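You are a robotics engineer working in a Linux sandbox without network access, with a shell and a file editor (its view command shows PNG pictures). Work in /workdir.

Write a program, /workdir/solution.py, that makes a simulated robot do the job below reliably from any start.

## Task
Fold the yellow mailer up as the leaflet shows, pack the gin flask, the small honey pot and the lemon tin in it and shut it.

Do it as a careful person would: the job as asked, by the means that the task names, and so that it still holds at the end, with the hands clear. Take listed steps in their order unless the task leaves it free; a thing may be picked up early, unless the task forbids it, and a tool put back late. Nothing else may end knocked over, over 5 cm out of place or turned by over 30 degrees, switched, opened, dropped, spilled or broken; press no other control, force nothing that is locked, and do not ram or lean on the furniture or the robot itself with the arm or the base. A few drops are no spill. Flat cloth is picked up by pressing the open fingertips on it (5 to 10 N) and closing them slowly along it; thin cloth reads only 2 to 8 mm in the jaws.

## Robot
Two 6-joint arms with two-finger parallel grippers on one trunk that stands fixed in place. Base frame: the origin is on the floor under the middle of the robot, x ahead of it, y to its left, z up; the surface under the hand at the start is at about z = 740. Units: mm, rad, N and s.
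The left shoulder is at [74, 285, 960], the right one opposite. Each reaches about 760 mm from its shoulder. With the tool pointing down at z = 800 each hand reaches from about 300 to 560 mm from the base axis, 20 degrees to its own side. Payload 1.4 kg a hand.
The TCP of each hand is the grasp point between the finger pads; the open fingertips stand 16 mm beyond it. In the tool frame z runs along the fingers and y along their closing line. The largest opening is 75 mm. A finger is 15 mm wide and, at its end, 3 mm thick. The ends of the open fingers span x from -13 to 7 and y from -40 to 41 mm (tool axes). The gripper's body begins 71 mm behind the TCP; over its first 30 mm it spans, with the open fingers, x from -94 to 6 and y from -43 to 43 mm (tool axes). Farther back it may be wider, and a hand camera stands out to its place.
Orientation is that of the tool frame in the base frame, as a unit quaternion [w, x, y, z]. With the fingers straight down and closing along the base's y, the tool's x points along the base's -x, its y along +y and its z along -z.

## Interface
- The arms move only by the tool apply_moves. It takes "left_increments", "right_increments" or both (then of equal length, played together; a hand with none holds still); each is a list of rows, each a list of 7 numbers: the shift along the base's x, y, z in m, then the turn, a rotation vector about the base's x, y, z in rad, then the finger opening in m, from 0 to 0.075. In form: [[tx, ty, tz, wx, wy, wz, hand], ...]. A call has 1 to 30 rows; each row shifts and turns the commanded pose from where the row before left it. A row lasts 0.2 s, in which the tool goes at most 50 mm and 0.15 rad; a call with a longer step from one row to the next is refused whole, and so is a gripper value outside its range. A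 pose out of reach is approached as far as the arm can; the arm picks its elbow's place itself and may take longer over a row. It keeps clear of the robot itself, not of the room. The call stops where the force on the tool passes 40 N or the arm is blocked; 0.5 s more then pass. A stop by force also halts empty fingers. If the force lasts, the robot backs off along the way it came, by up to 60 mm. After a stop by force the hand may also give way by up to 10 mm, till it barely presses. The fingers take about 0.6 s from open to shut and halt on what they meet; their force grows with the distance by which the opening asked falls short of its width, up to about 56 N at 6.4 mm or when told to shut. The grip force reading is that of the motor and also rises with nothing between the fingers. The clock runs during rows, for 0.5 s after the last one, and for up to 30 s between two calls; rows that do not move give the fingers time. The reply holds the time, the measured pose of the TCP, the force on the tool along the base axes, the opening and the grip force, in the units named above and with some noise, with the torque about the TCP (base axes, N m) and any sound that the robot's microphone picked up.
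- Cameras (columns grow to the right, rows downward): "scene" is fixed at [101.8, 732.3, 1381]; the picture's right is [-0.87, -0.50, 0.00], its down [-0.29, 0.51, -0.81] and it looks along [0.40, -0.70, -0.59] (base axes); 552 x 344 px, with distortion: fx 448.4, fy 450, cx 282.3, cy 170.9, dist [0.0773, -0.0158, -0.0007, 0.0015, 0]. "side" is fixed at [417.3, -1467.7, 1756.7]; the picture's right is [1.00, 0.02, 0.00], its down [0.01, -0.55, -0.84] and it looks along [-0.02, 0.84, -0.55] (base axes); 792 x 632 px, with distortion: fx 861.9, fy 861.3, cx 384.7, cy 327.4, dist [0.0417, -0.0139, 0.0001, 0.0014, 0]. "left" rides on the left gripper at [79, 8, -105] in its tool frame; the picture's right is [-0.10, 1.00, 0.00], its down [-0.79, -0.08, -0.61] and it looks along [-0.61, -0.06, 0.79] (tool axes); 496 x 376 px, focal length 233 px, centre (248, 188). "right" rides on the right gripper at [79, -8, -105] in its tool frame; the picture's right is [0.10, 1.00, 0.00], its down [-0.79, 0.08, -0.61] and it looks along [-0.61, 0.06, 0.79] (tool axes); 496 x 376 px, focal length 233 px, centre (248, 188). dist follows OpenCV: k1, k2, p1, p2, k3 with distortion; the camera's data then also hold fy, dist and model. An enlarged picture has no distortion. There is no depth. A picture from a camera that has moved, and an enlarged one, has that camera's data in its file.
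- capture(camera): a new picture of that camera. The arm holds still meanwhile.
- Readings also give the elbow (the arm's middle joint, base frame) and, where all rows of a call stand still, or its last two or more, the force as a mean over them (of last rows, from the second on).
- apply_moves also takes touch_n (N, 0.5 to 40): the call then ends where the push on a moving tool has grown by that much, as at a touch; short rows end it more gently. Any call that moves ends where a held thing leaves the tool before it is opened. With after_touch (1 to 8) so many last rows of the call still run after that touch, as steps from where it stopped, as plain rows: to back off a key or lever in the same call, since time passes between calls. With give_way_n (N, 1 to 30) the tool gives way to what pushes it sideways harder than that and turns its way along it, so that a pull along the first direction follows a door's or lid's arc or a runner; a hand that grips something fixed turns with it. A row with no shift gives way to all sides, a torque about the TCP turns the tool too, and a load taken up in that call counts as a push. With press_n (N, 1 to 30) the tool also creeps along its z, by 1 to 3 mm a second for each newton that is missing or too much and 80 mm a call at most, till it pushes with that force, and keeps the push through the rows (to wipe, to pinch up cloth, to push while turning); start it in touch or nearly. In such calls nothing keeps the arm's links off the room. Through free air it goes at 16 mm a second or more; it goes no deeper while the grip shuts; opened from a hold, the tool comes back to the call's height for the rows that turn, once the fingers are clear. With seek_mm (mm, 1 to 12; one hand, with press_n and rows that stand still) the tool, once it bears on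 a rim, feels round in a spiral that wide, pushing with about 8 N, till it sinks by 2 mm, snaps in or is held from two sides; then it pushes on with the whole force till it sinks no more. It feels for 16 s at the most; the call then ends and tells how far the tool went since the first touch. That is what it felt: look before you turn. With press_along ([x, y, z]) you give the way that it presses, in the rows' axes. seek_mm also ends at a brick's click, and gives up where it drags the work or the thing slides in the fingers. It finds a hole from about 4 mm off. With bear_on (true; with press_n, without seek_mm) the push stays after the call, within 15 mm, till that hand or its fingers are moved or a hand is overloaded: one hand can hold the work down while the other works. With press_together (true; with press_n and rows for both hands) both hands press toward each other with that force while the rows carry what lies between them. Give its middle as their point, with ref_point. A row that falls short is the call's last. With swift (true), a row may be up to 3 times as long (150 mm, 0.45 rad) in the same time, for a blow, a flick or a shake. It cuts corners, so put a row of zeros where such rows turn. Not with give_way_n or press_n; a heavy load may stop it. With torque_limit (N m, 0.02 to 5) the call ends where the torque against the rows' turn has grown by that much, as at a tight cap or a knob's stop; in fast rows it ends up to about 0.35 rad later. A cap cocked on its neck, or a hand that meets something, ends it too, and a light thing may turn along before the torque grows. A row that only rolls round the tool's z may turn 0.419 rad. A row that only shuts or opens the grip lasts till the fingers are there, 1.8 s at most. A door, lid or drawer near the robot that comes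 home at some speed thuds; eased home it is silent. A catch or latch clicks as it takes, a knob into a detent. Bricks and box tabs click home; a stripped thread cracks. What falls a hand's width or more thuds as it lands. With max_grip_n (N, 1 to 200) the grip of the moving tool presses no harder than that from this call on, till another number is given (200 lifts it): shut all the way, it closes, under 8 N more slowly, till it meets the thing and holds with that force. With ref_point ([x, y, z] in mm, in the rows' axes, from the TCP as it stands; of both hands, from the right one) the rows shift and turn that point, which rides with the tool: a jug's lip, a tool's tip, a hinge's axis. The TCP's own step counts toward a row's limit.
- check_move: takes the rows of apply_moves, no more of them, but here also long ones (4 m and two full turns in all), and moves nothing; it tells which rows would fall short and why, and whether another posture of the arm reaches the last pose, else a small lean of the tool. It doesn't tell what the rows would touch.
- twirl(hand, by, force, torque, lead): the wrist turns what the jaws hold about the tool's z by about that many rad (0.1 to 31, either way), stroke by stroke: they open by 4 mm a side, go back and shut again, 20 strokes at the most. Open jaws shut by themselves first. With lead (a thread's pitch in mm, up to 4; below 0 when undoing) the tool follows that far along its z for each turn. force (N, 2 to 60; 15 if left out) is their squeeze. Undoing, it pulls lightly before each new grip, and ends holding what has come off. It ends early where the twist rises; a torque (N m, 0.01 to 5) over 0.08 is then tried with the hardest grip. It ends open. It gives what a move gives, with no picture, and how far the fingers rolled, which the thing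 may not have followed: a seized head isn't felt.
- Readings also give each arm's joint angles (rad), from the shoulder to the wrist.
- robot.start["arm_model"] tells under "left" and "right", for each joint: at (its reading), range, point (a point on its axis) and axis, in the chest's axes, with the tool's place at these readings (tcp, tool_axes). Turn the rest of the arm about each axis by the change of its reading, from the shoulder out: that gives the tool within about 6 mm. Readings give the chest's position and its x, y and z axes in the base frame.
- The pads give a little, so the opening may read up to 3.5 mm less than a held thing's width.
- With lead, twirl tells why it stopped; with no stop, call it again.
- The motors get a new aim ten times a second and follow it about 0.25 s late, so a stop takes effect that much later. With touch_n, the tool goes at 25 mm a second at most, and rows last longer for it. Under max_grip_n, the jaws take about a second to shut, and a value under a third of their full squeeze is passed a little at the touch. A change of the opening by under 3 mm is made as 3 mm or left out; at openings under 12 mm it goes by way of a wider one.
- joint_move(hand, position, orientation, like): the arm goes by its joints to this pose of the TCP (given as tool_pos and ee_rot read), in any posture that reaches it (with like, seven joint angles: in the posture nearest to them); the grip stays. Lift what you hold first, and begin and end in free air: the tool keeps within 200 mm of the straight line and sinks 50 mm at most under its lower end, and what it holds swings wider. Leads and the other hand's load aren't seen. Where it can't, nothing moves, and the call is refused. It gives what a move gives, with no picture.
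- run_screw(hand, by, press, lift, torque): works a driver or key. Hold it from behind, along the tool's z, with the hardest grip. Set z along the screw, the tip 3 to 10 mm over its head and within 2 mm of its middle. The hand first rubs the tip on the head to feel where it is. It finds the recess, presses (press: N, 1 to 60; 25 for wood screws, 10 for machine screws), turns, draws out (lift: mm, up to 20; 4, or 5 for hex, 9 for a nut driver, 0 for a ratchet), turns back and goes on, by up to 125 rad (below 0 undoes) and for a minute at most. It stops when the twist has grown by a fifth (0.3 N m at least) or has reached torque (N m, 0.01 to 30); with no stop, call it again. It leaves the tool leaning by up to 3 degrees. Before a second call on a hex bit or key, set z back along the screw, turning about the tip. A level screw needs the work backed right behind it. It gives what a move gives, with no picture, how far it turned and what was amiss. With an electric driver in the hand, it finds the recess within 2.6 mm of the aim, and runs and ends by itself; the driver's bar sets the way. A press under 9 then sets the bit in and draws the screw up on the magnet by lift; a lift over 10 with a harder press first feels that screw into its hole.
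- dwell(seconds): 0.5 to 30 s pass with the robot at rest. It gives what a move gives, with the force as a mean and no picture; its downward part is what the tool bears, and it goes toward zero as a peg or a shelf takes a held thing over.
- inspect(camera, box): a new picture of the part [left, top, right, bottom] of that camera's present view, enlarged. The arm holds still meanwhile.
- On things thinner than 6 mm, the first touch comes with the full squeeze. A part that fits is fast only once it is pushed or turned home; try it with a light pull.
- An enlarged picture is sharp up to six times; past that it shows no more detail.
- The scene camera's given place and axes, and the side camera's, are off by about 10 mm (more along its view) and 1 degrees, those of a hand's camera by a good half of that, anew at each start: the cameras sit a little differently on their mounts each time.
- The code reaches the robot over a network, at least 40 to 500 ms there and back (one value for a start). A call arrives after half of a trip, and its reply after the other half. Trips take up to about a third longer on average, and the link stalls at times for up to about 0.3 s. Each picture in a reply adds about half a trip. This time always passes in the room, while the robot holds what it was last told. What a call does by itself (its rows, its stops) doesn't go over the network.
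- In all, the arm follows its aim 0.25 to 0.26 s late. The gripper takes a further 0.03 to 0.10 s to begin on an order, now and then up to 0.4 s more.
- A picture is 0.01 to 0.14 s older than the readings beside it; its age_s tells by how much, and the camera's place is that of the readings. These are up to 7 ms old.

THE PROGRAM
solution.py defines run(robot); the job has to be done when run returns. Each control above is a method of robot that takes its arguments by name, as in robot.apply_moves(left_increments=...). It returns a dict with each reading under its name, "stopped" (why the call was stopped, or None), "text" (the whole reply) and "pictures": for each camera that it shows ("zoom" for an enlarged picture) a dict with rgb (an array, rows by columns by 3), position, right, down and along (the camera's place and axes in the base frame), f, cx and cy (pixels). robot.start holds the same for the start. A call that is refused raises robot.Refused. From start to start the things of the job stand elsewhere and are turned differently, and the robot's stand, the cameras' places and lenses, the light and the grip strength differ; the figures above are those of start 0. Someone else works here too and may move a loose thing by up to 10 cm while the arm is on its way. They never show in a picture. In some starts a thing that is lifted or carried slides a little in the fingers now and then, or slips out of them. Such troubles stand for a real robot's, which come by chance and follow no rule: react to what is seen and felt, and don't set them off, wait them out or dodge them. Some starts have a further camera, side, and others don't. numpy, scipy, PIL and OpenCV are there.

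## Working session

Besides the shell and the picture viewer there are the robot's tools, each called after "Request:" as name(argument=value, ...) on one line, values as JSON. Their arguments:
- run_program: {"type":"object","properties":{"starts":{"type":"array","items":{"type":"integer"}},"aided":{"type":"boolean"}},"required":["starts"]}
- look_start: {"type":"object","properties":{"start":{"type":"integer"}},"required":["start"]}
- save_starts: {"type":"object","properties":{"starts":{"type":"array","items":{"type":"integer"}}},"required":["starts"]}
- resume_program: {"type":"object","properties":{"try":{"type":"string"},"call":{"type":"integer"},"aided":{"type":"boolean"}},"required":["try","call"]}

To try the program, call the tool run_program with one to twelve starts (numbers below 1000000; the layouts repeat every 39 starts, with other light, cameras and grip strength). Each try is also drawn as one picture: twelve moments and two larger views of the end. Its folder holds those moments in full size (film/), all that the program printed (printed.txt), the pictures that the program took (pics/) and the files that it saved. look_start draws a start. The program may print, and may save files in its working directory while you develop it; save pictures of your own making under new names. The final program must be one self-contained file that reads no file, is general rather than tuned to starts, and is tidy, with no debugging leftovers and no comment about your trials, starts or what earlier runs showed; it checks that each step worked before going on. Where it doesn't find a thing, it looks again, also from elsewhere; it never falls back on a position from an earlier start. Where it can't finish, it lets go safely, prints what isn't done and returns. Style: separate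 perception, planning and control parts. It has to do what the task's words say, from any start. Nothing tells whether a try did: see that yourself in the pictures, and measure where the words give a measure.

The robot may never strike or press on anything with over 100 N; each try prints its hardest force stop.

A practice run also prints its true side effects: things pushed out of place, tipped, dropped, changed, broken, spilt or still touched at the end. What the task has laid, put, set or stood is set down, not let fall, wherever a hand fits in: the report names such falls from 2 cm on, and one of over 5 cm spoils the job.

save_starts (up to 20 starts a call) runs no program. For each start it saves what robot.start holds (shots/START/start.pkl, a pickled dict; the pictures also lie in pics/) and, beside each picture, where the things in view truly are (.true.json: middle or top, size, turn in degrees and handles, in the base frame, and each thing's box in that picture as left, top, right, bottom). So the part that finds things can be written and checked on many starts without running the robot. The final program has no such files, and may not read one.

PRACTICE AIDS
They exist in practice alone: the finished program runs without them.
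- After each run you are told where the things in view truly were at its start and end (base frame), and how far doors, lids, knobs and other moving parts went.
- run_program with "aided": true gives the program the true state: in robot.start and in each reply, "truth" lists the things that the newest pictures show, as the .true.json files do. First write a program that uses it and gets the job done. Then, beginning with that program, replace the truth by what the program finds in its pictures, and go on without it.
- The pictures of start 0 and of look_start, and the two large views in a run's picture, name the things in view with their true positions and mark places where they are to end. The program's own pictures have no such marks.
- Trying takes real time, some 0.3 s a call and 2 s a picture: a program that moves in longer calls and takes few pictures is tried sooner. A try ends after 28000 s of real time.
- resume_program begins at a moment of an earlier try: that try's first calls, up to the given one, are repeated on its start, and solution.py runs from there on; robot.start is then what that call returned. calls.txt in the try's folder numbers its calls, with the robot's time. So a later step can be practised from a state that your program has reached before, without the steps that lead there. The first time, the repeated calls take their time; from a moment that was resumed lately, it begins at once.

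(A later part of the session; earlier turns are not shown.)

```bash
cd /workdir; cat src/60_control.py src/70_survey.py
```

```text
# ======================================================================================
# Control
# ======================================================================================

class Hand:
    """The state of one arm's control. Its soft joints are led by their friction and the wanted push."""
    STIFFNESS = vec(80, 80, 80, 12, 10, 10) * 1000
    FRICTION = vec(5, 11, 9, 7.5, 7, 5.5) / 1000

    def __init__(self, side, reading):
        self.arm, self.name = ARMS[side], NAMES[side]
        self.calibration = Calibration(self.arm)
        self.lag, self.bias, self.load = self.FRICTION.copy(), np.zeros(6), None
        self.read(reading)
        self.reset(self.width)

    def read(self, reading):
        self.joints = np.array(reading[self.name + '_joint angles'])[Arm.JOINTS]
        self.width = reading[self.name + '_width']
        self.push = np.array(reading[self.name + '_contact_force'])

    def true_joints(self):
        return self.joints + self.calibration.offsets(self.joints) - Calibration.PLAY * self.slack

    def reset(self, width):
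        """Take up the arm where it is, as the robot does after a stop."""
        self.command, self.slack, self.bias = self.joints.copy(), np.zeros(6), np.zeros(6)
        self.rebase(width)

    def rebase(self, width):
        self.q = self.true_joints()
        self.goal = Goal(*self.arm.pose(self.q), width, NO_FORCE)

    def tip(self, at=NO_FORCE):
        place, turn = self.arm.pose(self.true_joints())
        return place + turn @ at

    def give(self, direction, at):
        """How many mm the hand gives way per newton along a direction."""
        levers = self.arm.levers(self.q, self.goal.place + self.goal.turn @ at)
        return ((levers @ direction) ** 2 / self.STIFFNESS).sum()

    def commands(self, path, forces):
        """Joint commands that make the arm follow these true joint angles and push with these forces."""
        slack, slacks = self.slack, []
        for step in np.diff(np.vstack([self.q, path]), axis=0):
            slack = np.clip(slack + step / 0.002, -1, 1)
            slacks.append(slack)
        torque = (self.arm.levers(path) @ forces[..., None])[..., 0]
        readings = path - self.calibration.offsets(path - self.calibration.offsets(path))
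        return readings + (self.lag + Calibration.PLAY) * slacks + self.bias + torque / self.STIFFNESS, slack

    def adapt(self):
        """Learn friction and sag from where a free move ended."""
        error = np.clip(self.command - self.joints - self.lag * self.slack - self.bias, -0.012, 0.012)
        self.lag = np.clip(self.lag + 0.07 * error * self.slack, 0.3 * self.FRICTION, 2.2 * self.FRICTION)
        self.bias = self.bias + 0.07 * error


class Rig:
    """Moves the two hands along checked paths and takes pictures with their cameras."""
    ROOM, GAP, SPARE = -0.01, -2, 0

    def __init__(self, robot):
        self.robot, self.world, self.heard = robot, World(), ''
        self.hands = {side: Hand(side, robot.start) for side in NAMES}

    def hull(self, side):
        hand = self.hands[side]
        return hand.arm.spheres(hand.q, hand.goal.width)

    def move(self, goals, step=25, hold=0, free=False, **options):
        """Lead the hands through their waypoints, side by side; free says that nothing is touched."""
        goals = {side: way if isinstance(way, list) else [way] for side, way in goals.items()}
        last = {side: self.hands[side].goal for side in goals}
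        rows = {side: [] for side in goals}
        for k in range(max(map(len, goals.values()))):
            ahead = {side: way[min(k, len(way) - 1)].after(last[side]) for side, way in goals.items()}
            twist = {side: vector_of(ahead[side].turn @ last[side].turn.T) for side in goals}
            count = max(max(norm(ahead[side].place - last[side].place) / step, norm(twist[side]) / 0.11,
                            norm(ahead[side].force - last[side].force) / 5, 1) for side in goals)
            share = np.linspace(0, 1, int(np.ceil(count)) + 1)[1:]
            for side, (a, b) in ((side, (last[side], ahead[side])) for side in goals):
                rows[side].append((a.place + share[:, None] * (b.place - a.place),
                                   spin(unit(twist[side]), share * norm(twist[side])) @ a.turn,
                                   np.full(len(share), b.width), a.force + share[:, None] * (b.force - a.force)))
            last = ahead
        plans = {}
        for side, parts in rows.items():
            places, turns, widths, forces = (np.concatenate(part) for part in zip(*parts))
            path, room = ARMS[side].solve(places, turns)
            if room.min() < self.ROOM and room[room.argmin():].min() < room[0] - 1e-3 or room[-1] < self.ROOM:
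                raise Infeasible(f'the {NAMES[side]} hand cannot reach')
            plans[side] = path, widths, forces
        self.check(plans)
        self.play(plans, last, hold, free, options)

    def check(self, plans):
        hulls = {side: ARMS[side].spheres(*plans[side][:2]) if side in plans else self.hull(side) for side in NAMES}
        gaps = {'the other arm': arm_gap(hulls[RIGHT], hulls[LEFT]) - 4}
        for side in plans:
            gaps[f'the robot with its {NAMES[side]} hand'] = body_gap(ARMS[side], hulls[side]) - self.SPARE
            gaps[f'a fixture with its {NAMES[side]} hand'] = clearance(hulls[side], RADII, self.world.fixtures) - 6 - self.SPARE
        for what, gap in gaps.items():
            if gap.min() < min(self.GAP, gap[0] - 1) or gap[-1] < min(self.GAP, gap[0]):
                raise Infeasible('a move would meet ' + what)

    def router(self, side, width, but=None):
        return Router(ARMS[side], width, self.world.solids(but=but), self.hull(-side), self.hands[side].load)

    def travel(self, side, goal, but=None):
        """Bring a hand to a pose through free air, round whatever is in the way."""
        hand = self.hands[side]
        goal = replace(goal, force=NO_FORCE).after(hand.goal)
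        end, room = hand.arm.solve(goal.place, goal.turn)
        router = self.router(side, goal.width, but)
        self.require(room > self.ROOM, f'the {hand.name} hand cannot reach', Infeasible)
        self.require(router.gaps(end) > self.GAP - 4, f'the {hand.name} hand has no room', Infeasible)
        stops = self.route(router, hand.q, end)
        if stops is None:
            raise Infeasible(f'the {hand.name} hand finds no free way')
        path = np.vstack([router.line(a, b)[1:] for a, b in zip([hand.q] + stops, stops)])
        self.play({side: (path, np.full(len(path), goal.width), np.zeros((len(path), 3)))}, {side: goal}, 0, True, {})

    def route(self, router, start, end):
        return router.route(start, end)

    def play(self, plans, goals, hold, free, options):
        """Turn joint paths into rows and send them."""
        commands, slacks, rows = {}, {}, []
        for side, (path, widths, forces) in plans.items():
            hand = self.hands[side]
            commands[side], slacks[side] = hand.commands(path, forces)
            places, turns = hand.arm.pose(np.vstack([hand.command, commands[side]]))
            shifts = np.diff(places - TIP * turns[..., 2], axis=0) / 1000
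            twists = vector_of(turns[1:] @ np.swapaxes(turns[:-1], 1, 2))
            rows.append(np.column_stack([shifts, twists, np.clip(widths, 0, OPEN) / 1000]))
        rows = np.stack(rows, 1)
        parts = np.maximum(norm(rows[..., :3]) / 0.049, norm(rows[..., 3:6]) / 0.148).max(1).astype(int) + 1
        rows[..., :6] /= parts[:, None, None]
        rows = np.concatenate([np.repeat(rows, parts, 0)] + [rows[-1:] * np.eye(7)[6]] * hold)
        for first in range(0, len(rows), 30):
            increments = {NAMES[side] + '_increments': rows[first:first + 30, k].tolist() for k, side in enumerate(plans)}
            trouble = self.send(increments, options)
            if trouble:
                return self.interrupted(trouble, goals)
        for side, hand in ((side, self.hands[side]) for side in plans):
            hand.command, hand.slack, hand.q, hand.goal = commands[side][-1], slacks[side], plans[side][0][-1], goals[side]
            if free:
                hand.adapt()

    def send(self, increments, options):
        """Send rows; tells what cut them short, if anything did."""
        try:
            reply = self.robot.apply_moves(**increments, **options)
        except self.robot.Refused as refusal:
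            return f'refused: {refusal}'
        for hand in self.hands.values():
            hand.read(reply)
        self.heard += ' '.join(line for line in reply['text'].split('\n') if line.startswith('heard'))
        return reply['stopped'] or ('a row fell short' if 'short by' in reply['text'] else None)

    def interrupted(self, trouble, goals):
        """After a stop both arms are taken up anew; card that snaps out of the jaws is no reason to give up."""
        wanted = {side: goals.get(side, hand.goal) for side, hand in self.hands.items()}
        for side, hand in self.hands.items():
            hand.reset(wanted[side].width)
        if 'held thing' not in trouble or any(hand.load is not None for hand in self.hands.values()):
            raise Setback(trouble)
        self.move(wanted, step=8)

    def settle(self, side, tolerance=1.8):
        """Repeat the last free waypoint until the hand stands on it."""
        hand = self.hands[side]
        for _ in range(3):
            error = norm(hand.tip() - hand.goal.place)
            if error < tolerance:
                return
            if error > 25:
                raise Setback(f'the {hand.name} hand is held up')
            hand.q = hand.true_joints()
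            self.move({side: Goal()}, free=True)

    def view(self, side, picture=None):
        """What a hand's camera sees now."""
        hand, other = self.hands[side], self.hands[-side]
        picture = picture or self.robot.capture(camera=hand.name)['pictures'][hand.name]
        q = other.true_joints()
        joints = other.arm.chain(q)[2]
        limbs = np.vstack([np.linspace(joints[k], joints[k + 1], 7) for k in (1, 2)])
        hull = np.vstack([other.arm.spheres(q, other.width), limbs]), np.r_[RADII, np.full(len(limbs), 45)]
        return View(picture, hand.calibration, hand.slack, hand.width, hull)

    def look(self, sides, shift=3., **unsure):
        """Bring what is known of the mailer up to date; unsure gives the creases that may be far off."""
        mailer = self.world.mailer
        fit = Fit(mailer, {**doubts(mailer, shift), **unsure}, [self.view(side) for side in sides])
        self.require(fit.quality > 0.35 or fit.expected < 25, 'the mailer is not as expected')
        self.world.mailer = fit.mailer

    def expect(self, mailer):
        self.world.mailer = mailer

    def confirm(self, condition):
        return condition

    def require(self, condition, complaint, kind=Setback):
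        if not (condition if kind is Infeasible else self.confirm(condition)):
            raise kind(complaint)

    def spot(self, side, name):
        """Look closely at a thing that a hand is about to take."""
        thing, colours = self.world.things.pop(name), Colours(self.view(side), self.world)
        found = polish(thing, [colours])
        self.require(colours.match(found)[0] > 0.35, f'the {name} is not where it was')
        self.world.things[name] = found

    def keep_clear(self, side, goals, but):
        """Make sure that the hand touches nothing at these waypoints."""
        arm, goals = ARMS[side], [goal.after(self.hands[side].goal) for goal in goals]
        q, _ = arm.solve(np.array([goal.place for goal in goals]), np.array([goal.turn for goal in goals]))
        gaps = clearance(arm.spheres(q, [goal.width for goal in goals]), RADII, self.world.solids(but=but))
        self.require(gaps.min() > self.GAP + self.SPARE / 3, 'the hand has no room', Infeasible)


class Rehearsal(Rig):
    """Goes through a skill without moving, to learn whether it can be done and what room it takes."""

    def __init__(self, rig, pose=None, things=False):
        mailer = rig.world.mailer if pose is None else rig.world.mailer.at(*pose)
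        self.world = replace(rig.world, mailer=copy.deepcopy(mailer), things=copy.deepcopy(rig.world.things) if things else {})
        self.hands, self.heard, self.trace = {side: copy.copy(hand) for side, hand in rig.hands.items()}, '', []
        self.ROOM, self.SPARE = (0.02, 3) if pose is None else (0.07, 10)
        self.expect(self.world.mailer)
        for side, hand in self.hands.items() if pose is not None else ():
            hand.goal = resting(side)
            hand.q = hand.arm.solve(hand.goal.place, hand.goal.turn)[0]

    def passes(self, skill):
        try:
            skill(self)
        except Infeasible:
            return False
        return True

    def swept(self):
        """Spheres round all that came low over the counter: x, y, z, radius."""
        parts = [np.insert(part.rim(), 3, 8, 1) if isinstance(part, Mailer) else part for part in self.trace]
        spheres = np.vstack(parts)
        return spheres[spheres[:, 2] - spheres[:, 3] < TABLE + 60]

    def route(self, router, start, end):
        return [end]

    def travel(self, side, goal, but=None):
        count = len(self.trace)
        super().travel(side, goal, but)
        self.trace[count] = self.trace[count][-len(RADII):]

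    def play(self, plans, goals, hold, free, options):
        for side, (path, widths, _) in plans.items():
            hand = self.hands[side]
            hand.q, hand.goal = path[-1], goals[side]
            centres = hand.arm.spheres(path, widths).reshape(-1, 3)
            self.trace.append(np.column_stack([centres, np.tile(RADII, len(path))]))

    def expect(self, mailer):
        self.world.mailer = mailer
        self.trace.append(mailer)

    def settle(self, side, tolerance=None):
        pass

    def look(self, sides, shift=None, **unsure):
        pass

    def spot(self, side, name):
        pass

    def confirm(self, condition):
        return True


class Stance:
    """One hand at one end of the mailer.

    Skills are written in the mailer's frame, for its right end. A stance mirrors them to the
    left end, and with flip from front to back.
    """

    def __init__(self, rig, side, end=None, flip=1):
        self.rig, self.side, self.end, self.flip, self.hand = rig, side, end or side, flip, rig.hands[side]
        self.handed = vec(1, self.end * flip, 1)

    @property
    def frame(self):
        return self.rig.world.mailer.turn * [self.end, self.flip, 1]

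    @property
    def now(self):
        """The hand's last waypoint."""
        goal, frame = self.hand.goal, self.frame
        return Goal((goal.place - self.rig.world.mailer.centre) @ frame, frame.T @ goal.turn * self.handed, goal.width)

    def outward(self, goal):
        """A waypoint of this stance in the base frame."""
        frame, centre = self.frame, self.rig.world.mailer.centre
        maps = dict(place=lambda v: centre + frame @ v, turn=lambda v: frame @ v * self.handed,
                    force=lambda v: frame @ v, at=lambda v: v * self.handed)
        return replace(goal, **{key: f(getattr(goal, key)) for key, f in maps.items() if getattr(goal, key) is not None})

    def crease(self, name):
        if self.flip < 0:
            name = name.replace('front', 'back') if 'front' in name else name.replace('back', 'front')
        return name if name in PANELS else name + ENDS[self.end]

    def angle(self, name):
        return self.rig.world.mailer.angles[self.crease(name)]

    def expect(self, angles):
        self.rig.expect(self.rig.world.mailer.bent({self.crease(name): angle for name, angle in angles.items()}))

    def look(self, unsure=(), shift=3.):
        self.rig.look([self.side], shift, **{self.crease(name): doubt for name, doubt in dict(unsure).items()})

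    def move(self, *goals, **options):
        self.rig.move({self.side: [self.outward(goal) for goal in goals]}, **options)

    def travel(self, goal):
        self.rig.travel(self.side, self.outward(goal))

    def approach(self, aim, unsure=(), shift=3., exact=True):
        """Travel to the waypoint that aim() gives and look; if exact, stand where it then is."""
        self.travel(aim())
        self.look(unsure, shift)
        if exact:
            self.move(aim(), free=True)
            self.rig.settle(self.side)

    def pinch(self, low, high, what):
        """Shut the fingers and make sure by their opening that they hold something."""
        self.move(Goal(width=0), hold=3, max_grip_n=200)
        self.rig.require(low < self.hand.width < high, f'the fingers missed {what}')

    def release(self, width, distance):
        self.move(Goal(width=width, force=NO_FORCE), hold=2)
        self.move(self.now.back(distance))

    def follow(self, steps, force=0., most=16.):
        """Push through waypoints, each with its direction, as hard as it takes to keep up with them."""
        for goal, direction in steps:
            self.move(replace(goal, force=force * direction), step=6)
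            at = NO_FORCE if goal.at is None else goal.at * self.handed
            lag = (self.outward(goal).place - self.hand.tip(at)) @ self.frame @ direction
            force = np.clip(force + 0.8 * lag / self.hand.give(self.frame @ direction, at), 0, most)
        return force


def together(rig, moves, **options):
    """Move both hands at once; moves gives the waypoints for each stance."""
    rig.move({stance.side: [stance.outward(goal) for goal in goals] for stance, goals in moves.items()}, **options)



# ======================================================================================
# Skills: looking round
# ======================================================================================

def rest(rig, side):
    rig.travel(side, resting(side))


def sweep_counter(rig, yaw=0):
    """Views that together cover the whole counter."""
    views = []
    for side in (LEFT, RIGHT):
        for place, pitch in (((290, 250, 930), -14), ((340, 270, 1000), 26)):
            with contextlib.suppress(Infeasible):
                rig.travel(side, Goal(vec(*place) * [1, -side, 1], tool(side * yaw, pitch), OPEN))
                views.append(rig.view(side))
    return views


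def circle_blank(rig, side):
    """Views of the flat blank from postures as unlike each other as can be."""
    arm, views = ARMS[side], []
    places, turns = viewpoints(arm, rig.world.mailer.centre, attitudes(side, 0, 15), (230, 300))
    q, room = arm.solve(places, turns)
    clear = (places + turns @ arm.camera[0])[:, 0] > TRUNK.half[0] - 40
    q = q[(room > 0.12) & clear & (rig.router(side, OPEN).gaps(q) > 30)]
    stops = [rig.hands[side].q]
    for _ in range(7 * bool(len(q))):
        stops.append(q[norm(q[:, None] - stops).min(1).argmax()])
    del stops[0]
    while stops:
        stop = stops.pop(int(norm(stops - rig.hands[side].q).argmin()))
        with contextlib.suppress(Infeasible):
            rig.travel(side, Goal(*arm.pose(stop), (OPEN, 40)[len(views) % 2]))
            views.append(rig.view(side))
    rest(rig, side)
    return views


def survey(rig):
    """Find the blank, calibrate both arms on it, and find all else on the counter."""
    world = rig.world
    world.fixtures = [leaflet_block(410, -60, 0, 900), Block('unseen', vec(500, 0, TABLE), vec(400, 900, 50))]
    first = [rig.view(side, rig.robot.start['pictures'][name]) for side, name in NAMES.items()]
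    for yaw in (0, 20, -20):
        wide, first = first + sweep_counter(rig, yaw), []
        world.mailer, _ = search_mailer(Mailer(400, 0, 0), wide, (220, 260, 180))
        mailer = calibrate(world.mailer, wide + circle_blank(rig, LEFT) + circle_blank(rig, RIGHT))
        if mailer:
            break
    rig.require(mailer, 'the flat mailer was not found')
    for hand in rig.hands.values():
        hand.rebase(OPEN)
    world.mailer, world.counter = mailer, find_counter(wide)
    leaflet = find_leaflet(mailer, wide) or find_leaflet(mailer, sweep_counter(rig, -20))
    world.fixtures = [Block('wall', vec(world.counter[1] + 100, 0, TABLE), vec(100, 1000, 600))] + [leaflet] * bool(leaflet)
    world.things = find_things(SIZES, wide, world)
    seek_things(rig)


def seek_things(rig):
    """Look all over the counter for the things whose place is not known."""
    world = rig.world
    for yaw in (0, 25, -25):
        missing = [name for name in SIZES if name not in world.things and name not in world.done]
        if missing:
            world.things.update(find_things(missing, sweep_counter(rig, yaw), world))


def step_back(rig, side):
    """Bring a hand to its own side of the mailer, where it sees all of it."""
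    arm, centre = ARMS[side], rig.world.mailer.centre
    places, turns = viewpoints(arm, centre + 20 * Z, attitudes(side, 62, 25), (400, 440))
    q, room = arm.solve(places, turns)
    aside = (side * (centre[1] - places[:, 1]) > 130) & ((places + turns @ arm.camera[0])[:, 0] > TRUNK.half[0] - 30)
    for k in np.flatnonzero((room > 0.1) & aside & (rig.router(side, OPEN).gaps(q) > 30))[:4]:
        with contextlib.suppress(Infeasible):
            return rig.travel(side, Goal(places[k], turns[k], OPEN))
    rest(rig, side)


def take_stock(rig):
    """Step back with both hands and see how the mailer and the things stand."""
    world = rig.world
    try:
        step_back(rig, RIGHT)
        step_back(rig, LEFT)
    except Infeasible:
        step_back(rig, LEFT)
        step_back(rig, RIGHT)
    views = [rig.view(side) for side in NAMES]
    for view in views:
        view.discount(world.solids(mailer=False))
    fit = reconstruct(world.mailer, views)
    world.mailer = fit.mailer
    colours = [Colours(view, world) for view in views]
    gone = [name for name, thing in world.things.items() if name not in world.done and any(c.misses(thing) for c in colours)]
    for name in gone:
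        del world.things[name]
    seek_things(rig)
```

```bash
cd /workdir; cat src/72_things.py src/74_flat.py src/76_walls.py src/90_job.py
```

```text
# ======================================================================================
# Skills: handling the things
# ======================================================================================

GRIP_FORCE = {'flask': 35, 'pot': 22, 'tin': 22}


def pick(rig, side, name, yaw, pitch):
    """Take a thing from the counter and lift it a little."""
    world, hand = rig.world, rig.hands[side]
    rig.travel(side, grasp_of(world.things[name], yaw, pitch).back(65))
    rig.spot(side, name)
    thing = world.things[name]
    grasp = grasp_of(thing, yaw, pitch)
    rig.move({side: grasp.back(32)}, free=True)
    rig.settle(side)
    rig.keep_clear(side, [grasp.back(distance) for distance in (24, 12, 0)], name)
    rig.move({side: grasp}, step=12)
    rig.move({side: Goal(width=0)}, hold=5, max_grip_n=GRIP_FORCE[name])
    rig.require(abs(hand.width + 1 - thing.size[1]) < 4.5, f'the fingers missed the {name}')
    hand.load = load_of(thing, hand.goal)
    rig.move({side: hand.goal.moved(20 * Z)}, step=10)


def let_down(rig, side, goal, thing, width):
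    """Lower the held thing by the last few millimetres and open the fingers."""
    rig.move({side: goal}, step=5, hold=1)
    rig.hands[side].load = None
    rig.world.things[thing.name] = thing
    rig.move({side: Goal(width=width)}, hold=3)


def park(rig, side, name, grip, target, yaw):
    """Set a thing down at another place on the counter, keeping it low on the way."""
    pick(rig, side, name, *grip)
    grasp = replace(grasp_of(target, yaw, grip[1]), width=0)
    rig.travel(side, grasp.moved(20 * Z), name)
    rig.settle(side, 3)
    let_down(rig, side, grasp, target, min(OPEN, target.size[1] + 20))
    rig.move({side: rig.hands[side].goal.back(55)})


# ======================================================================================
# Skills: creasing the flat blank and sliding it
# ======================================================================================

WALLS = {-1: 'front', 1: 'back'}


def press_base(holder, yaw, pitch):
    holder.approach(lambda: Goal((45, 5, 45), facing(yaw, pitch), 70), shift=5, exact=False)
    holder.move(Goal((45, 5, 4)), Goal(force=-20 * Z), step=20)


def lift_off(holder):
    holder.move(Goal(force=NO_FORCE), Goal(holder.now.place + 45 * Z))


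def scoop(worker, name, crease, reach, y, pitch, arc, push):
    """Catch a panel's free edge on the pad of the outer finger and raise it along an arc of angles."""
    turn, at, edge = facing(0, pitch, 12), vec(5 * (pitch > 3), -18, 0), crease + reach
    worker.approach(lambda: Goal((edge + 9, y, 30 + 0.5 * worker.angle(name)), turn, 36, at=at), exact=False)
    start = worker.angle(name)
    if start < 5:
        worker.move(Goal((edge + 6, y, 7), at=at), free=True)
        worker.rig.settle(worker.side)
        worker.rig.require(worker.rig.world.on_counter(worker.hand.goal.place, 15), 'no counter under the finger', Infeasible)
        worker.move(Goal((edge + 6, y, -1), at=at), Goal(force=-6 * Z), Goal((edge, y, -1), at=at, force=(-6, 0, -6)),
                    Goal(force=(-6, 0, -3)), Goal(force=(-6, 0, 0)), step=3)
    else:
        low = max(start - 12, 1)
        worker.move(round_crease(crease, y, low, reach + 12, at=at), round_crease(crease, y, low, reach - 2, at=at), step=6)
    inward = 6 if start < 5 else 2
    worker.move(*[round_crease(crease, y, angle, reach, inward, min(angle / 12, push), at=at)
                  for angle in arc if angle > start - 8 or angle == arc[-1]], step=2)
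    return at


def crease_ear(rig, side, end, flip, wall, pitch, brace=(90, 35)):
    """Fold an ear right over, so that it springs back to stand upright."""
    worker, holder = Stance(rig, side, end, flip), Stance(rig, -side, -end, flip)
    name, y = WALLS[wall] + ' ear', 78 * wall
    press_base(holder, *brace)
    at = scoop(worker, name, 90, 49, y, pitch, (2, 5, 8, 12, 16, 20, 26, 32, 40, 50, 60), 1.5)
    over = [(66, 44, 3), (75, 39, 0)] + [(angle, 38, 0) for angle in (90, 105, 120, 135, 150, 165, 178)]
    worker.move(*[round_crease(90, y, angle, radius, inward, 2, 1.5, at=at) for angle, radius, inward in over], step=7)
    worker.move(round_crease(90, y, 179, 38, 0, 7, 1.5, at=at), hold=1)
    worker.move(*[round_crease(90, y, angle, 40, 0, max(0, angle - 90) / 45, 1.5, at=at) for angle in range(165, 70, -15)],
                round_crease(90, y, 75, 70, at=at), step=10)
    worker.expect({name: 95})
    lift_off(holder)


def crease_flap(rig, side, pitch):
    """Bend a side flap's inner wall up, so that a finger gets under it later."""
    worker, holder = Stance(rig, side), Stance(rig, -side)
    press_base(holder, 90, 35)
    at = scoop(worker, 'top', 155, 58, 0, pitch, (3, 8, 14, 22, 32, 44, 56, 68), 1)
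    worker.move(Goal(force=NO_FORCE), round_crease(155, 0, 45, 80, at=at))
    worker.expect({'top': 16})
    lift_off(holder)


def pinch_ear(stance, wall, pitch, **where):
    name = WALLS[wall]

    def aim():
        return on_ear(wall, stance.angle(name), stance.angle(name + ' ear'), pitch, **where)

    stance.approach(lambda: aim().back(42))
    stance.move(aim(), step=12)
    stance.pinch(0.8, 5.5, 'an ear')


def drag(stance, poses):
    """Slide the mailer, which the hand holds, through these poses."""
    rig, target = stance.rig, poses[-1]
    for _ in range(2):
        grip, goals = stance.now, []
        for pose in poses:
            rig.expect(rig.world.mailer.at(*pose))
            goals.append(stance.outward(grip))
        rig.move({stance.side: [goal.moved(1.5 * Z) for goal in goals[:-1]] + goals[-1:]}, step=14)
        stance.look(shift=8)
        if pose_gap(rig.world.mailer.pose, target) < 9:
            break
        poses = pose_line(rig.world.mailer.pose, target)


def slide_by_ear(rig, side, end, flip, wall, pitch, poses):
    stance = Stance(rig, side, end, flip)
    rest(rig, -side)
    pinch_ear(stance, wall, pitch)
    drag(stance, poses)
    stance.release(28, 50)


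# ======================================================================================
# Skills: standing the walls and locking the sides
# ======================================================================================

FRONT_STROKES = ([(-20, 46), (-14, 94)], [(-8, 46), (-4, 94)], [(-14, 28), (-6, 61), (-4, 94)], [(-24, 28), (-16, 61), (-12, 94)])
BACK_STROKES = ([(45, 43), (52, 90)], [(44, 26), (48, 60), (52, 90)])


def swing_wall(stance, wall, to, weight):
    """Turn a wall about its crease by the ear that the hand holds."""
    start, change = stance.now, to - stance.angle(WALLS[wall])
    steps = np.linspace(0, change, int(abs(change) / 6) + 2)[1:]
    stance.move(*[start.swung(54 * wall * Y, wall * X, step, force=-weight * Z) for step in steps], step=10)
    stance.expect({WALLS[wall]: to})


def relay(stance, wall, strokes, **last_grip):
    """Raise a wall by its ears in strokes (the hand's pitch and the wall's angle at the end), the hands taking turns.

    The given stance makes the last grip; its stroke is left to the caller.
    """
    strokes = [(pitch, to) for pitch, to in strokes if to > stance.angle(WALLS[wall]) + 8]
    turns, before = (stance, Stance(stance.rig, -stance.side)), None
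    for left, (pitch, to) in zip(range(len(strokes) - 1, -1, -1), strokes):
        pinch_ear(turns[left % 2], wall, pitch - wall * (to - stance.angle(WALLS[wall])), **({} if left else last_grip))
        if before:
            before.release(28, 48)
        if left:
            before = turns[left % 2]
            swing_wall(before, wall, to, 4)


def crease_front_wall(rig, side, strokes):
    """Fold the front wall right up and let it spring back half way."""
    stance = Stance(rig, side)
    relay(stance, -1, strokes)
    swing_wall(stance, -1, 94, 5)
    swing_wall(stance, -1, 58, 0)
    stance.release(28, 55)
    stance.expect({'front': 45})


def stand_walls(worker, holder, strokes, slant):
    """Stand both walls up. The holder ends holding a back ear, and the front wall's ear wedged beside it."""
    relay(holder, 1, strokes, along=24, up=26)
    worker.approach(lambda: on_front_wall(worker.angle('front'), slant, 30).back(32), {'front': 5})
    worker.move(on_front_wall(worker.angle('front'), slant), step=12)
    worker.pinch(0.8, 5.5, 'the front wall')
    worker.move(*[on_front_wall(rise, slant) for rise in np.linspace(worker.angle('front'), 92, 7)[1:]], step=8)
    worker.expect({'front': 90})
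    swing_wall(holder, 1, 90, 4)
    holder.move(Goal(force=-12 * Z))
    worker.release(40, 40)
    worker.expect({'back': 88})


def crease_side(worker):
    """Stand the outer wall up and bend its top over, from under the inner wall; let it spring back."""
    def step(outer, top, inner, radius, roll):
        place, direction = on_inner_wall(outer, top, inner, radius)
        return outer_tip_at(place, roll, 44), direction

    worker.approach(lambda: outer_tip_at((232, 0, 34), 42, 44), exact=False)
    worker.move(outer_tip_at((226, 0, 5), 42, 44), free=True)
    worker.rig.settle(worker.side)
    worker.move(outer_tip_at((208, 0, 5), 42, 44), step(0, 14, 0, 42, 42)[0], step=6)
    rising = [(0, 14, 0, 42, 42), (10, 36, 3, 39, 42), (45, 42, 6, 36, 35), (90, 48, 8, 36, 25), (92, 92, 10, 36, 15)]
    worker.follow([step(*key) for key in between(rising, (1, 2, 2, 2))], 0.3)
    falling = between([(92, 90, 10, 36, 15), (42, 35, 0, 36, 35)], [6])
    worker.move(*[step(*key)[0] for key in falling], Goal(force=NO_FORCE), step=15)
    worker.move(worker.now.back(45))
    worker.expect({'outer': 46, 'top': 45, 'inner': 3})


def roll_side(worker):
    """With a finger on either side, roll the inner wall over the ears and squeeze it home."""
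    def inside(*shape):
        return on_inner_wall(*shape, 2.5)[0]

    def lead(*shape, **rest):
        return astride_wall(inside(*shape, 34) + (48, 0, -34), inside(*shape, 34), **rest)

    def shape():
        return vec(*map(worker.angle, ('outer', 'top', 'inner')))

    worker.approach(lambda: lead(*shape() - (10, 8, 4)).moved(30 * Z), dict(outer=7, top=7, inner=4), exact=False)
    worker.move(lead(*shape() - (10, 8, 4)), free=True)
    worker.rig.settle(worker.side)
    worker.move(*[lead(*key, force=(-1, 0, -1)) for key in between([shape(), (88, 80, max(6, shape()[2]))], [3])], step=6)
    rolling = [(30, 85, 6, 35), (30, 95, 12, 36), (28, 97, 25, 38), (26, 97, 40, 40), (22, 95, 58, 43)]
    worker.move(*[astride_wall((95, 0, height), inside(90, *key), force=(-1, 0, -2)) for height, *key in rolling
                  if key[1] >= min(shape()[2], 58)], step=6)
    worker.expect({'outer': 90, 'top': 90, 'inner': 90})
    worker.rig.heard = ''
    for _ in range(3):
        if squeeze_side(worker):
            break
    worker.move(Goal((90, -10, 45), facing(0, 35), 26), Goal((90, -10, 75)))
    press_top(worker)


def squeeze_side(worker):
    """Squeeze the two walls together and bear down on them; tells whether the tabs clicked."""
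    worker.move(outer_tip_at((97, 0, 18), -5, 26, force=NO_FORCE), hold=2, max_grip_n=200)
    worker.move(outer_tip_at((97, 0, 18), -5, 14), hold=1)
    worker.move(Goal(width=0), hold=3)
    worker.move(Goal(width=0), hold=3, max_grip_n=10)
    for weight in (8, 14, 20):
        worker.move(Goal(force=-weight * Z), hold=1)
    worker.move(Goal(force=NO_FORCE), max_grip_n=200)
    worker.move(Goal(width=26), hold=3)
    return worker.rig.confirm('click' in worker.rig.heard)


def press_top(worker):
    """Press a rolled side's top flat, which drives its tabs right into their slots."""
    worker.move(Goal((90, 0, 72), facing(0, 35), 0), hold=3)
    worker.move(Goal((90, 0, 61)), Goal(force=-13 * Z), step=5, hold=2)
    worker.move(Goal(force=NO_FORCE), Goal((90, -5, 80)))


def pinch_side(holder, pitch=35):
    holder.approach(lambda: Goal((90, -4, 36), facing(0, pitch), 30).back(45))
    holder.move(Goal((90, -4, 36)), step=12)
    holder.pinch(6, 12, 'a side wall')


def lock_first_side(rig, side, strokes, slant):
    worker, holder = Stance(rig, side), Stance(rig, -side)
    stand_walls(worker, holder, strokes, slant)
    if worker.angle('outer') < 25:
        crease_side(worker)
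    roll_side(worker)
    holder.release(18, 48)


def lock_second_side(rig, side):
    worker, holder = Stance(rig, side), Stance(rig, -side)
    pinch_side(holder)
    holder.move(Goal(force=-5 * Z))
    if worker.angle('outer') < 25:
        worker.approach(lambda: Goal((115, -20, 60), leaning(25, 35), 0), exact=False)
        pokes = [(x, y, 28) for y in (-20, 18) for x in (110, 80, 110)]
        worker.move(*map(Goal, pokes), Goal((125, 0, 60)), step=12)
        crease_side(worker)
    roll_side(worker)
    holder.release(30, 50)


def slide_by_side(rig, side, end, pitch, poses):
    stance = Stance(rig, side, end)
    rest(rig, -side)
    pinch_side(stance, pitch)
    drag(stance, poses)
    stance.release(30, 45)


# ======================================================================================
# The job
# ======================================================================================

@dataclass
class Work:
    """A step of the job: the ways to do it, the mailer's best pose for it, and how near to that is near enough."""
    name: str
    ways: list
    pose: tuple
    slack: float = 30.
    makeshifts: object = ()


def is_locked(mailer, end):
    return all(mailer.angles[name + ENDS[end]] > 70 for name in ('outer', 'top', 'inner'))


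def first_ear_ways():
    """Every way to crease an ear, for a blank that lies askew."""
    braces = list(itertools.product((90, 45, 0, 135, -45, 180, -90, -135), (35, 15)))
    for brace, pitch, flip, wall, side, end in itertools.product(braces, (0, 15, 30), (1, -1), (-1, 1), NAMES, ENDS):
        yield partial(crease_ear, side=side, end=end, flip=flip, wall=wall, pitch=pitch, brace=brace)


def next_work(world):
    """The first step that the mailer's state still calls for, or None."""
    mailer, angles, square = world.mailer, world.mailer.angles, (410, 0, -90)
    locked = [end for end in ENDS if is_locked(mailer, end)]
    if not locked:
        ears = [partial(crease_ear, side=end, end=end, flip=1, wall=wall, pitch=pitch)
                for pitch in (0, 15) for end in ENDS for wall in (-1, 1)
                if angles[f'{WALLS[wall]} ear{ENDS[end]}'] < 72 and abs(angles[WALLS[wall]]) < 12]
        flaps = [partial(crease_flap, side=end, pitch=pitch) for pitch in (0, 15) for end in ENDS
                 if sum(angles[name + ENDS[end]] for name in ('outer', 'top', 'inner')) < 10]
        if len(ears) == 8:
            return Work('crease the first ear', ears, square, makeshifts=first_ear_ways())
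        if ears or flaps:
            return Work('crease the ears and flaps', ears + flaps, square, 60)
        if angles['front'] < 33:
            return Work('crease the front wall', [partial(crease_front_wall, side=side, strokes=strokes)
                                                  for strokes in FRONT_STROKES for side in (LEFT, RIGHT)], square)
        return Work('lock the first side', [partial(lock_first_side, side=side, strokes=strokes, slant=slant)
                                            for slant in (25, 42) for strokes in BACK_STROKES for side in NAMES], square)
    if len(locked) == 1:
        return Work('lock the second side', [partial(lock_second_side, side=-locked[0])], square)
    return None


def handles(mailer):
    """The ways to take hold of the mailer and slide it, the plainest first."""
    sides = [(side, end) for end in ENDS for side in (end, -end)]
    sides.sort(key=lambda pair: -pair[0] * pair[1] * sin(-mailer.yaw))
    if any(is_locked(mailer, end) for end in ENDS):
        return [partial(slide_by_side, side=side, end=end, pitch=pitch)
                for pitch in (35, 20) for side, end in sides if is_locked(mailer, end)]
    ears = [(side, end, wall) for wall in sorted(WALLS, key=lambda wall: mailer.angles[WALLS[wall]] > 12)
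            for side, end in sides if mailer.angles[f'{WALLS[wall]} ear{ENDS[end]}'] > 72]
    return [partial(slide_by_ear, side=side, end=end, flip=flip, wall=wall * flip, pitch=pitch)
            for flip in (1, -1) for pitch in (10, 30, -10) for side, end, wall in ears]


def first_feasible(rig, ways, pose=None, things=False):
    return next((way for way in ways if Rehearsal(rig, pose, things).passes(way)), None)


def plan_slide(rig, target):
    """A slide that takes the mailer to the target, or at least a good part of the way."""
    paths = list(itertools.islice(slides(rig.world, target), 4))
    cuts = [poses[:int(np.ceil(share * len(poses)))] for share in (1, 0.7, 0.45, 0.25) for poses in paths]
    return first_feasible(rig, (partial(handle, poses=poses) for poses in cuts for handle in handles(rig.world.mailer)
                                if pose_gap(rig.world.mailer.pose, poses[-1]) > 8))


def plan_work(rig, work):
    """The work itself if it can be done where the mailer lies, or else a slide to where it can."""
    world, wanted, dead_ends = rig.world, vec(*work.pose), 0
    here = first_feasible(rig, work.ways)
    for target in poses_near(world, wanted) if handles(world.mailer) else ():
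        if dead_ends > 2 or here and pose_gap(world.mailer.pose, wanted) < pose_gap(target, wanted) + work.slack:
            break
        if first_feasible(rig, work.ways, target):
            slide = plan_slide(rig, target)
            if slide:
                return slide
            dead_ends += 1
    skill = here or first_feasible(rig, work.makeshifts)
    rig.require(skill, f'no way was found to {work.name}', Infeasible)
    return skill


def plan_parking(rig, name, swept):
    """A way to set a thing down clear of the swept spheres, where it is easy to take again."""
    world, thing = rig.world, rig.world.things[name]
    for side in sorted(NAMES, key=lambda side: side * thing.y):
        grips = [grip for grip in grips_of(name, side, (10, 0, 25, 40, 50))
                 if Rehearsal(rig, things=True).passes(partial(pick, side=side, name=name, yaw=grip[0], pitch=grip[1]))]
        for spot in itertools.islice(parking_places(world, thing, swept, vec(410, 0)), 40 * bool(grips)):
            for grip, heading in itertools.product(grips[:3], side * vec(15, 50, -20)):
                flask = name == 'flask'
                target = Thing(name, *spot[:2], heading - grip[0] * flask)
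                way = partial(park, side=side, name=name, grip=grip, target=target, yaw=grip[0] if flask else heading)
                handy = grasp_of(target, way.keywords['yaw'], 5).after(rig.hands[side].goal)
                if ARMS[side].solve(handy.place, handy.turn)[1] > 0.15 and Rehearsal(rig, things=True).passes(way):
                    return way
    return None


def plan(rig, work):
    """The next skill to run: first of all, whatever stands in the way of the work is set aside."""
    skill, rehearsal = plan_work(rig, work), Rehearsal(rig)
    rehearsal.passes(skill)
    swept = rehearsal.swept()
    blocking = [name for name, thing in rig.world.things.items() if name not in rig.world.done and room_for(thing, swept) < 8]
    return next(filter(None, (plan_parking(rig, name, swept) for name in blocking)), skill)


def let_go(rig):
    """Open both hands where they are, without pushing, and draw them back."""
    for side, hand in rig.hands.items():
        with contextlib.suppress(Setback):
            hand.load = None
            hand.reset(hand.width)
            rig.move({side: Goal(width=min(OPEN, hand.width + 14))}, hold=3, max_grip_n=200)
            if hand.goal.place[2] < TABLE + 240:
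                rig.move({side: hand.goal.back(50)}, step=12)


def run(robot):
    rig, setbacks = Rig(robot), 0
    survey(rig)
    for _ in range(70):
        work = next_work(rig.world)
        if work is None or setbacks > 8:
            break
        try:
            plan(rig, work)(rig)
        except Setback as setback:
            print(f'Setback while trying to {work.name}: {setback}.')
            setbacks += 1
            let_go(rig)
        take_stock(rig)
```

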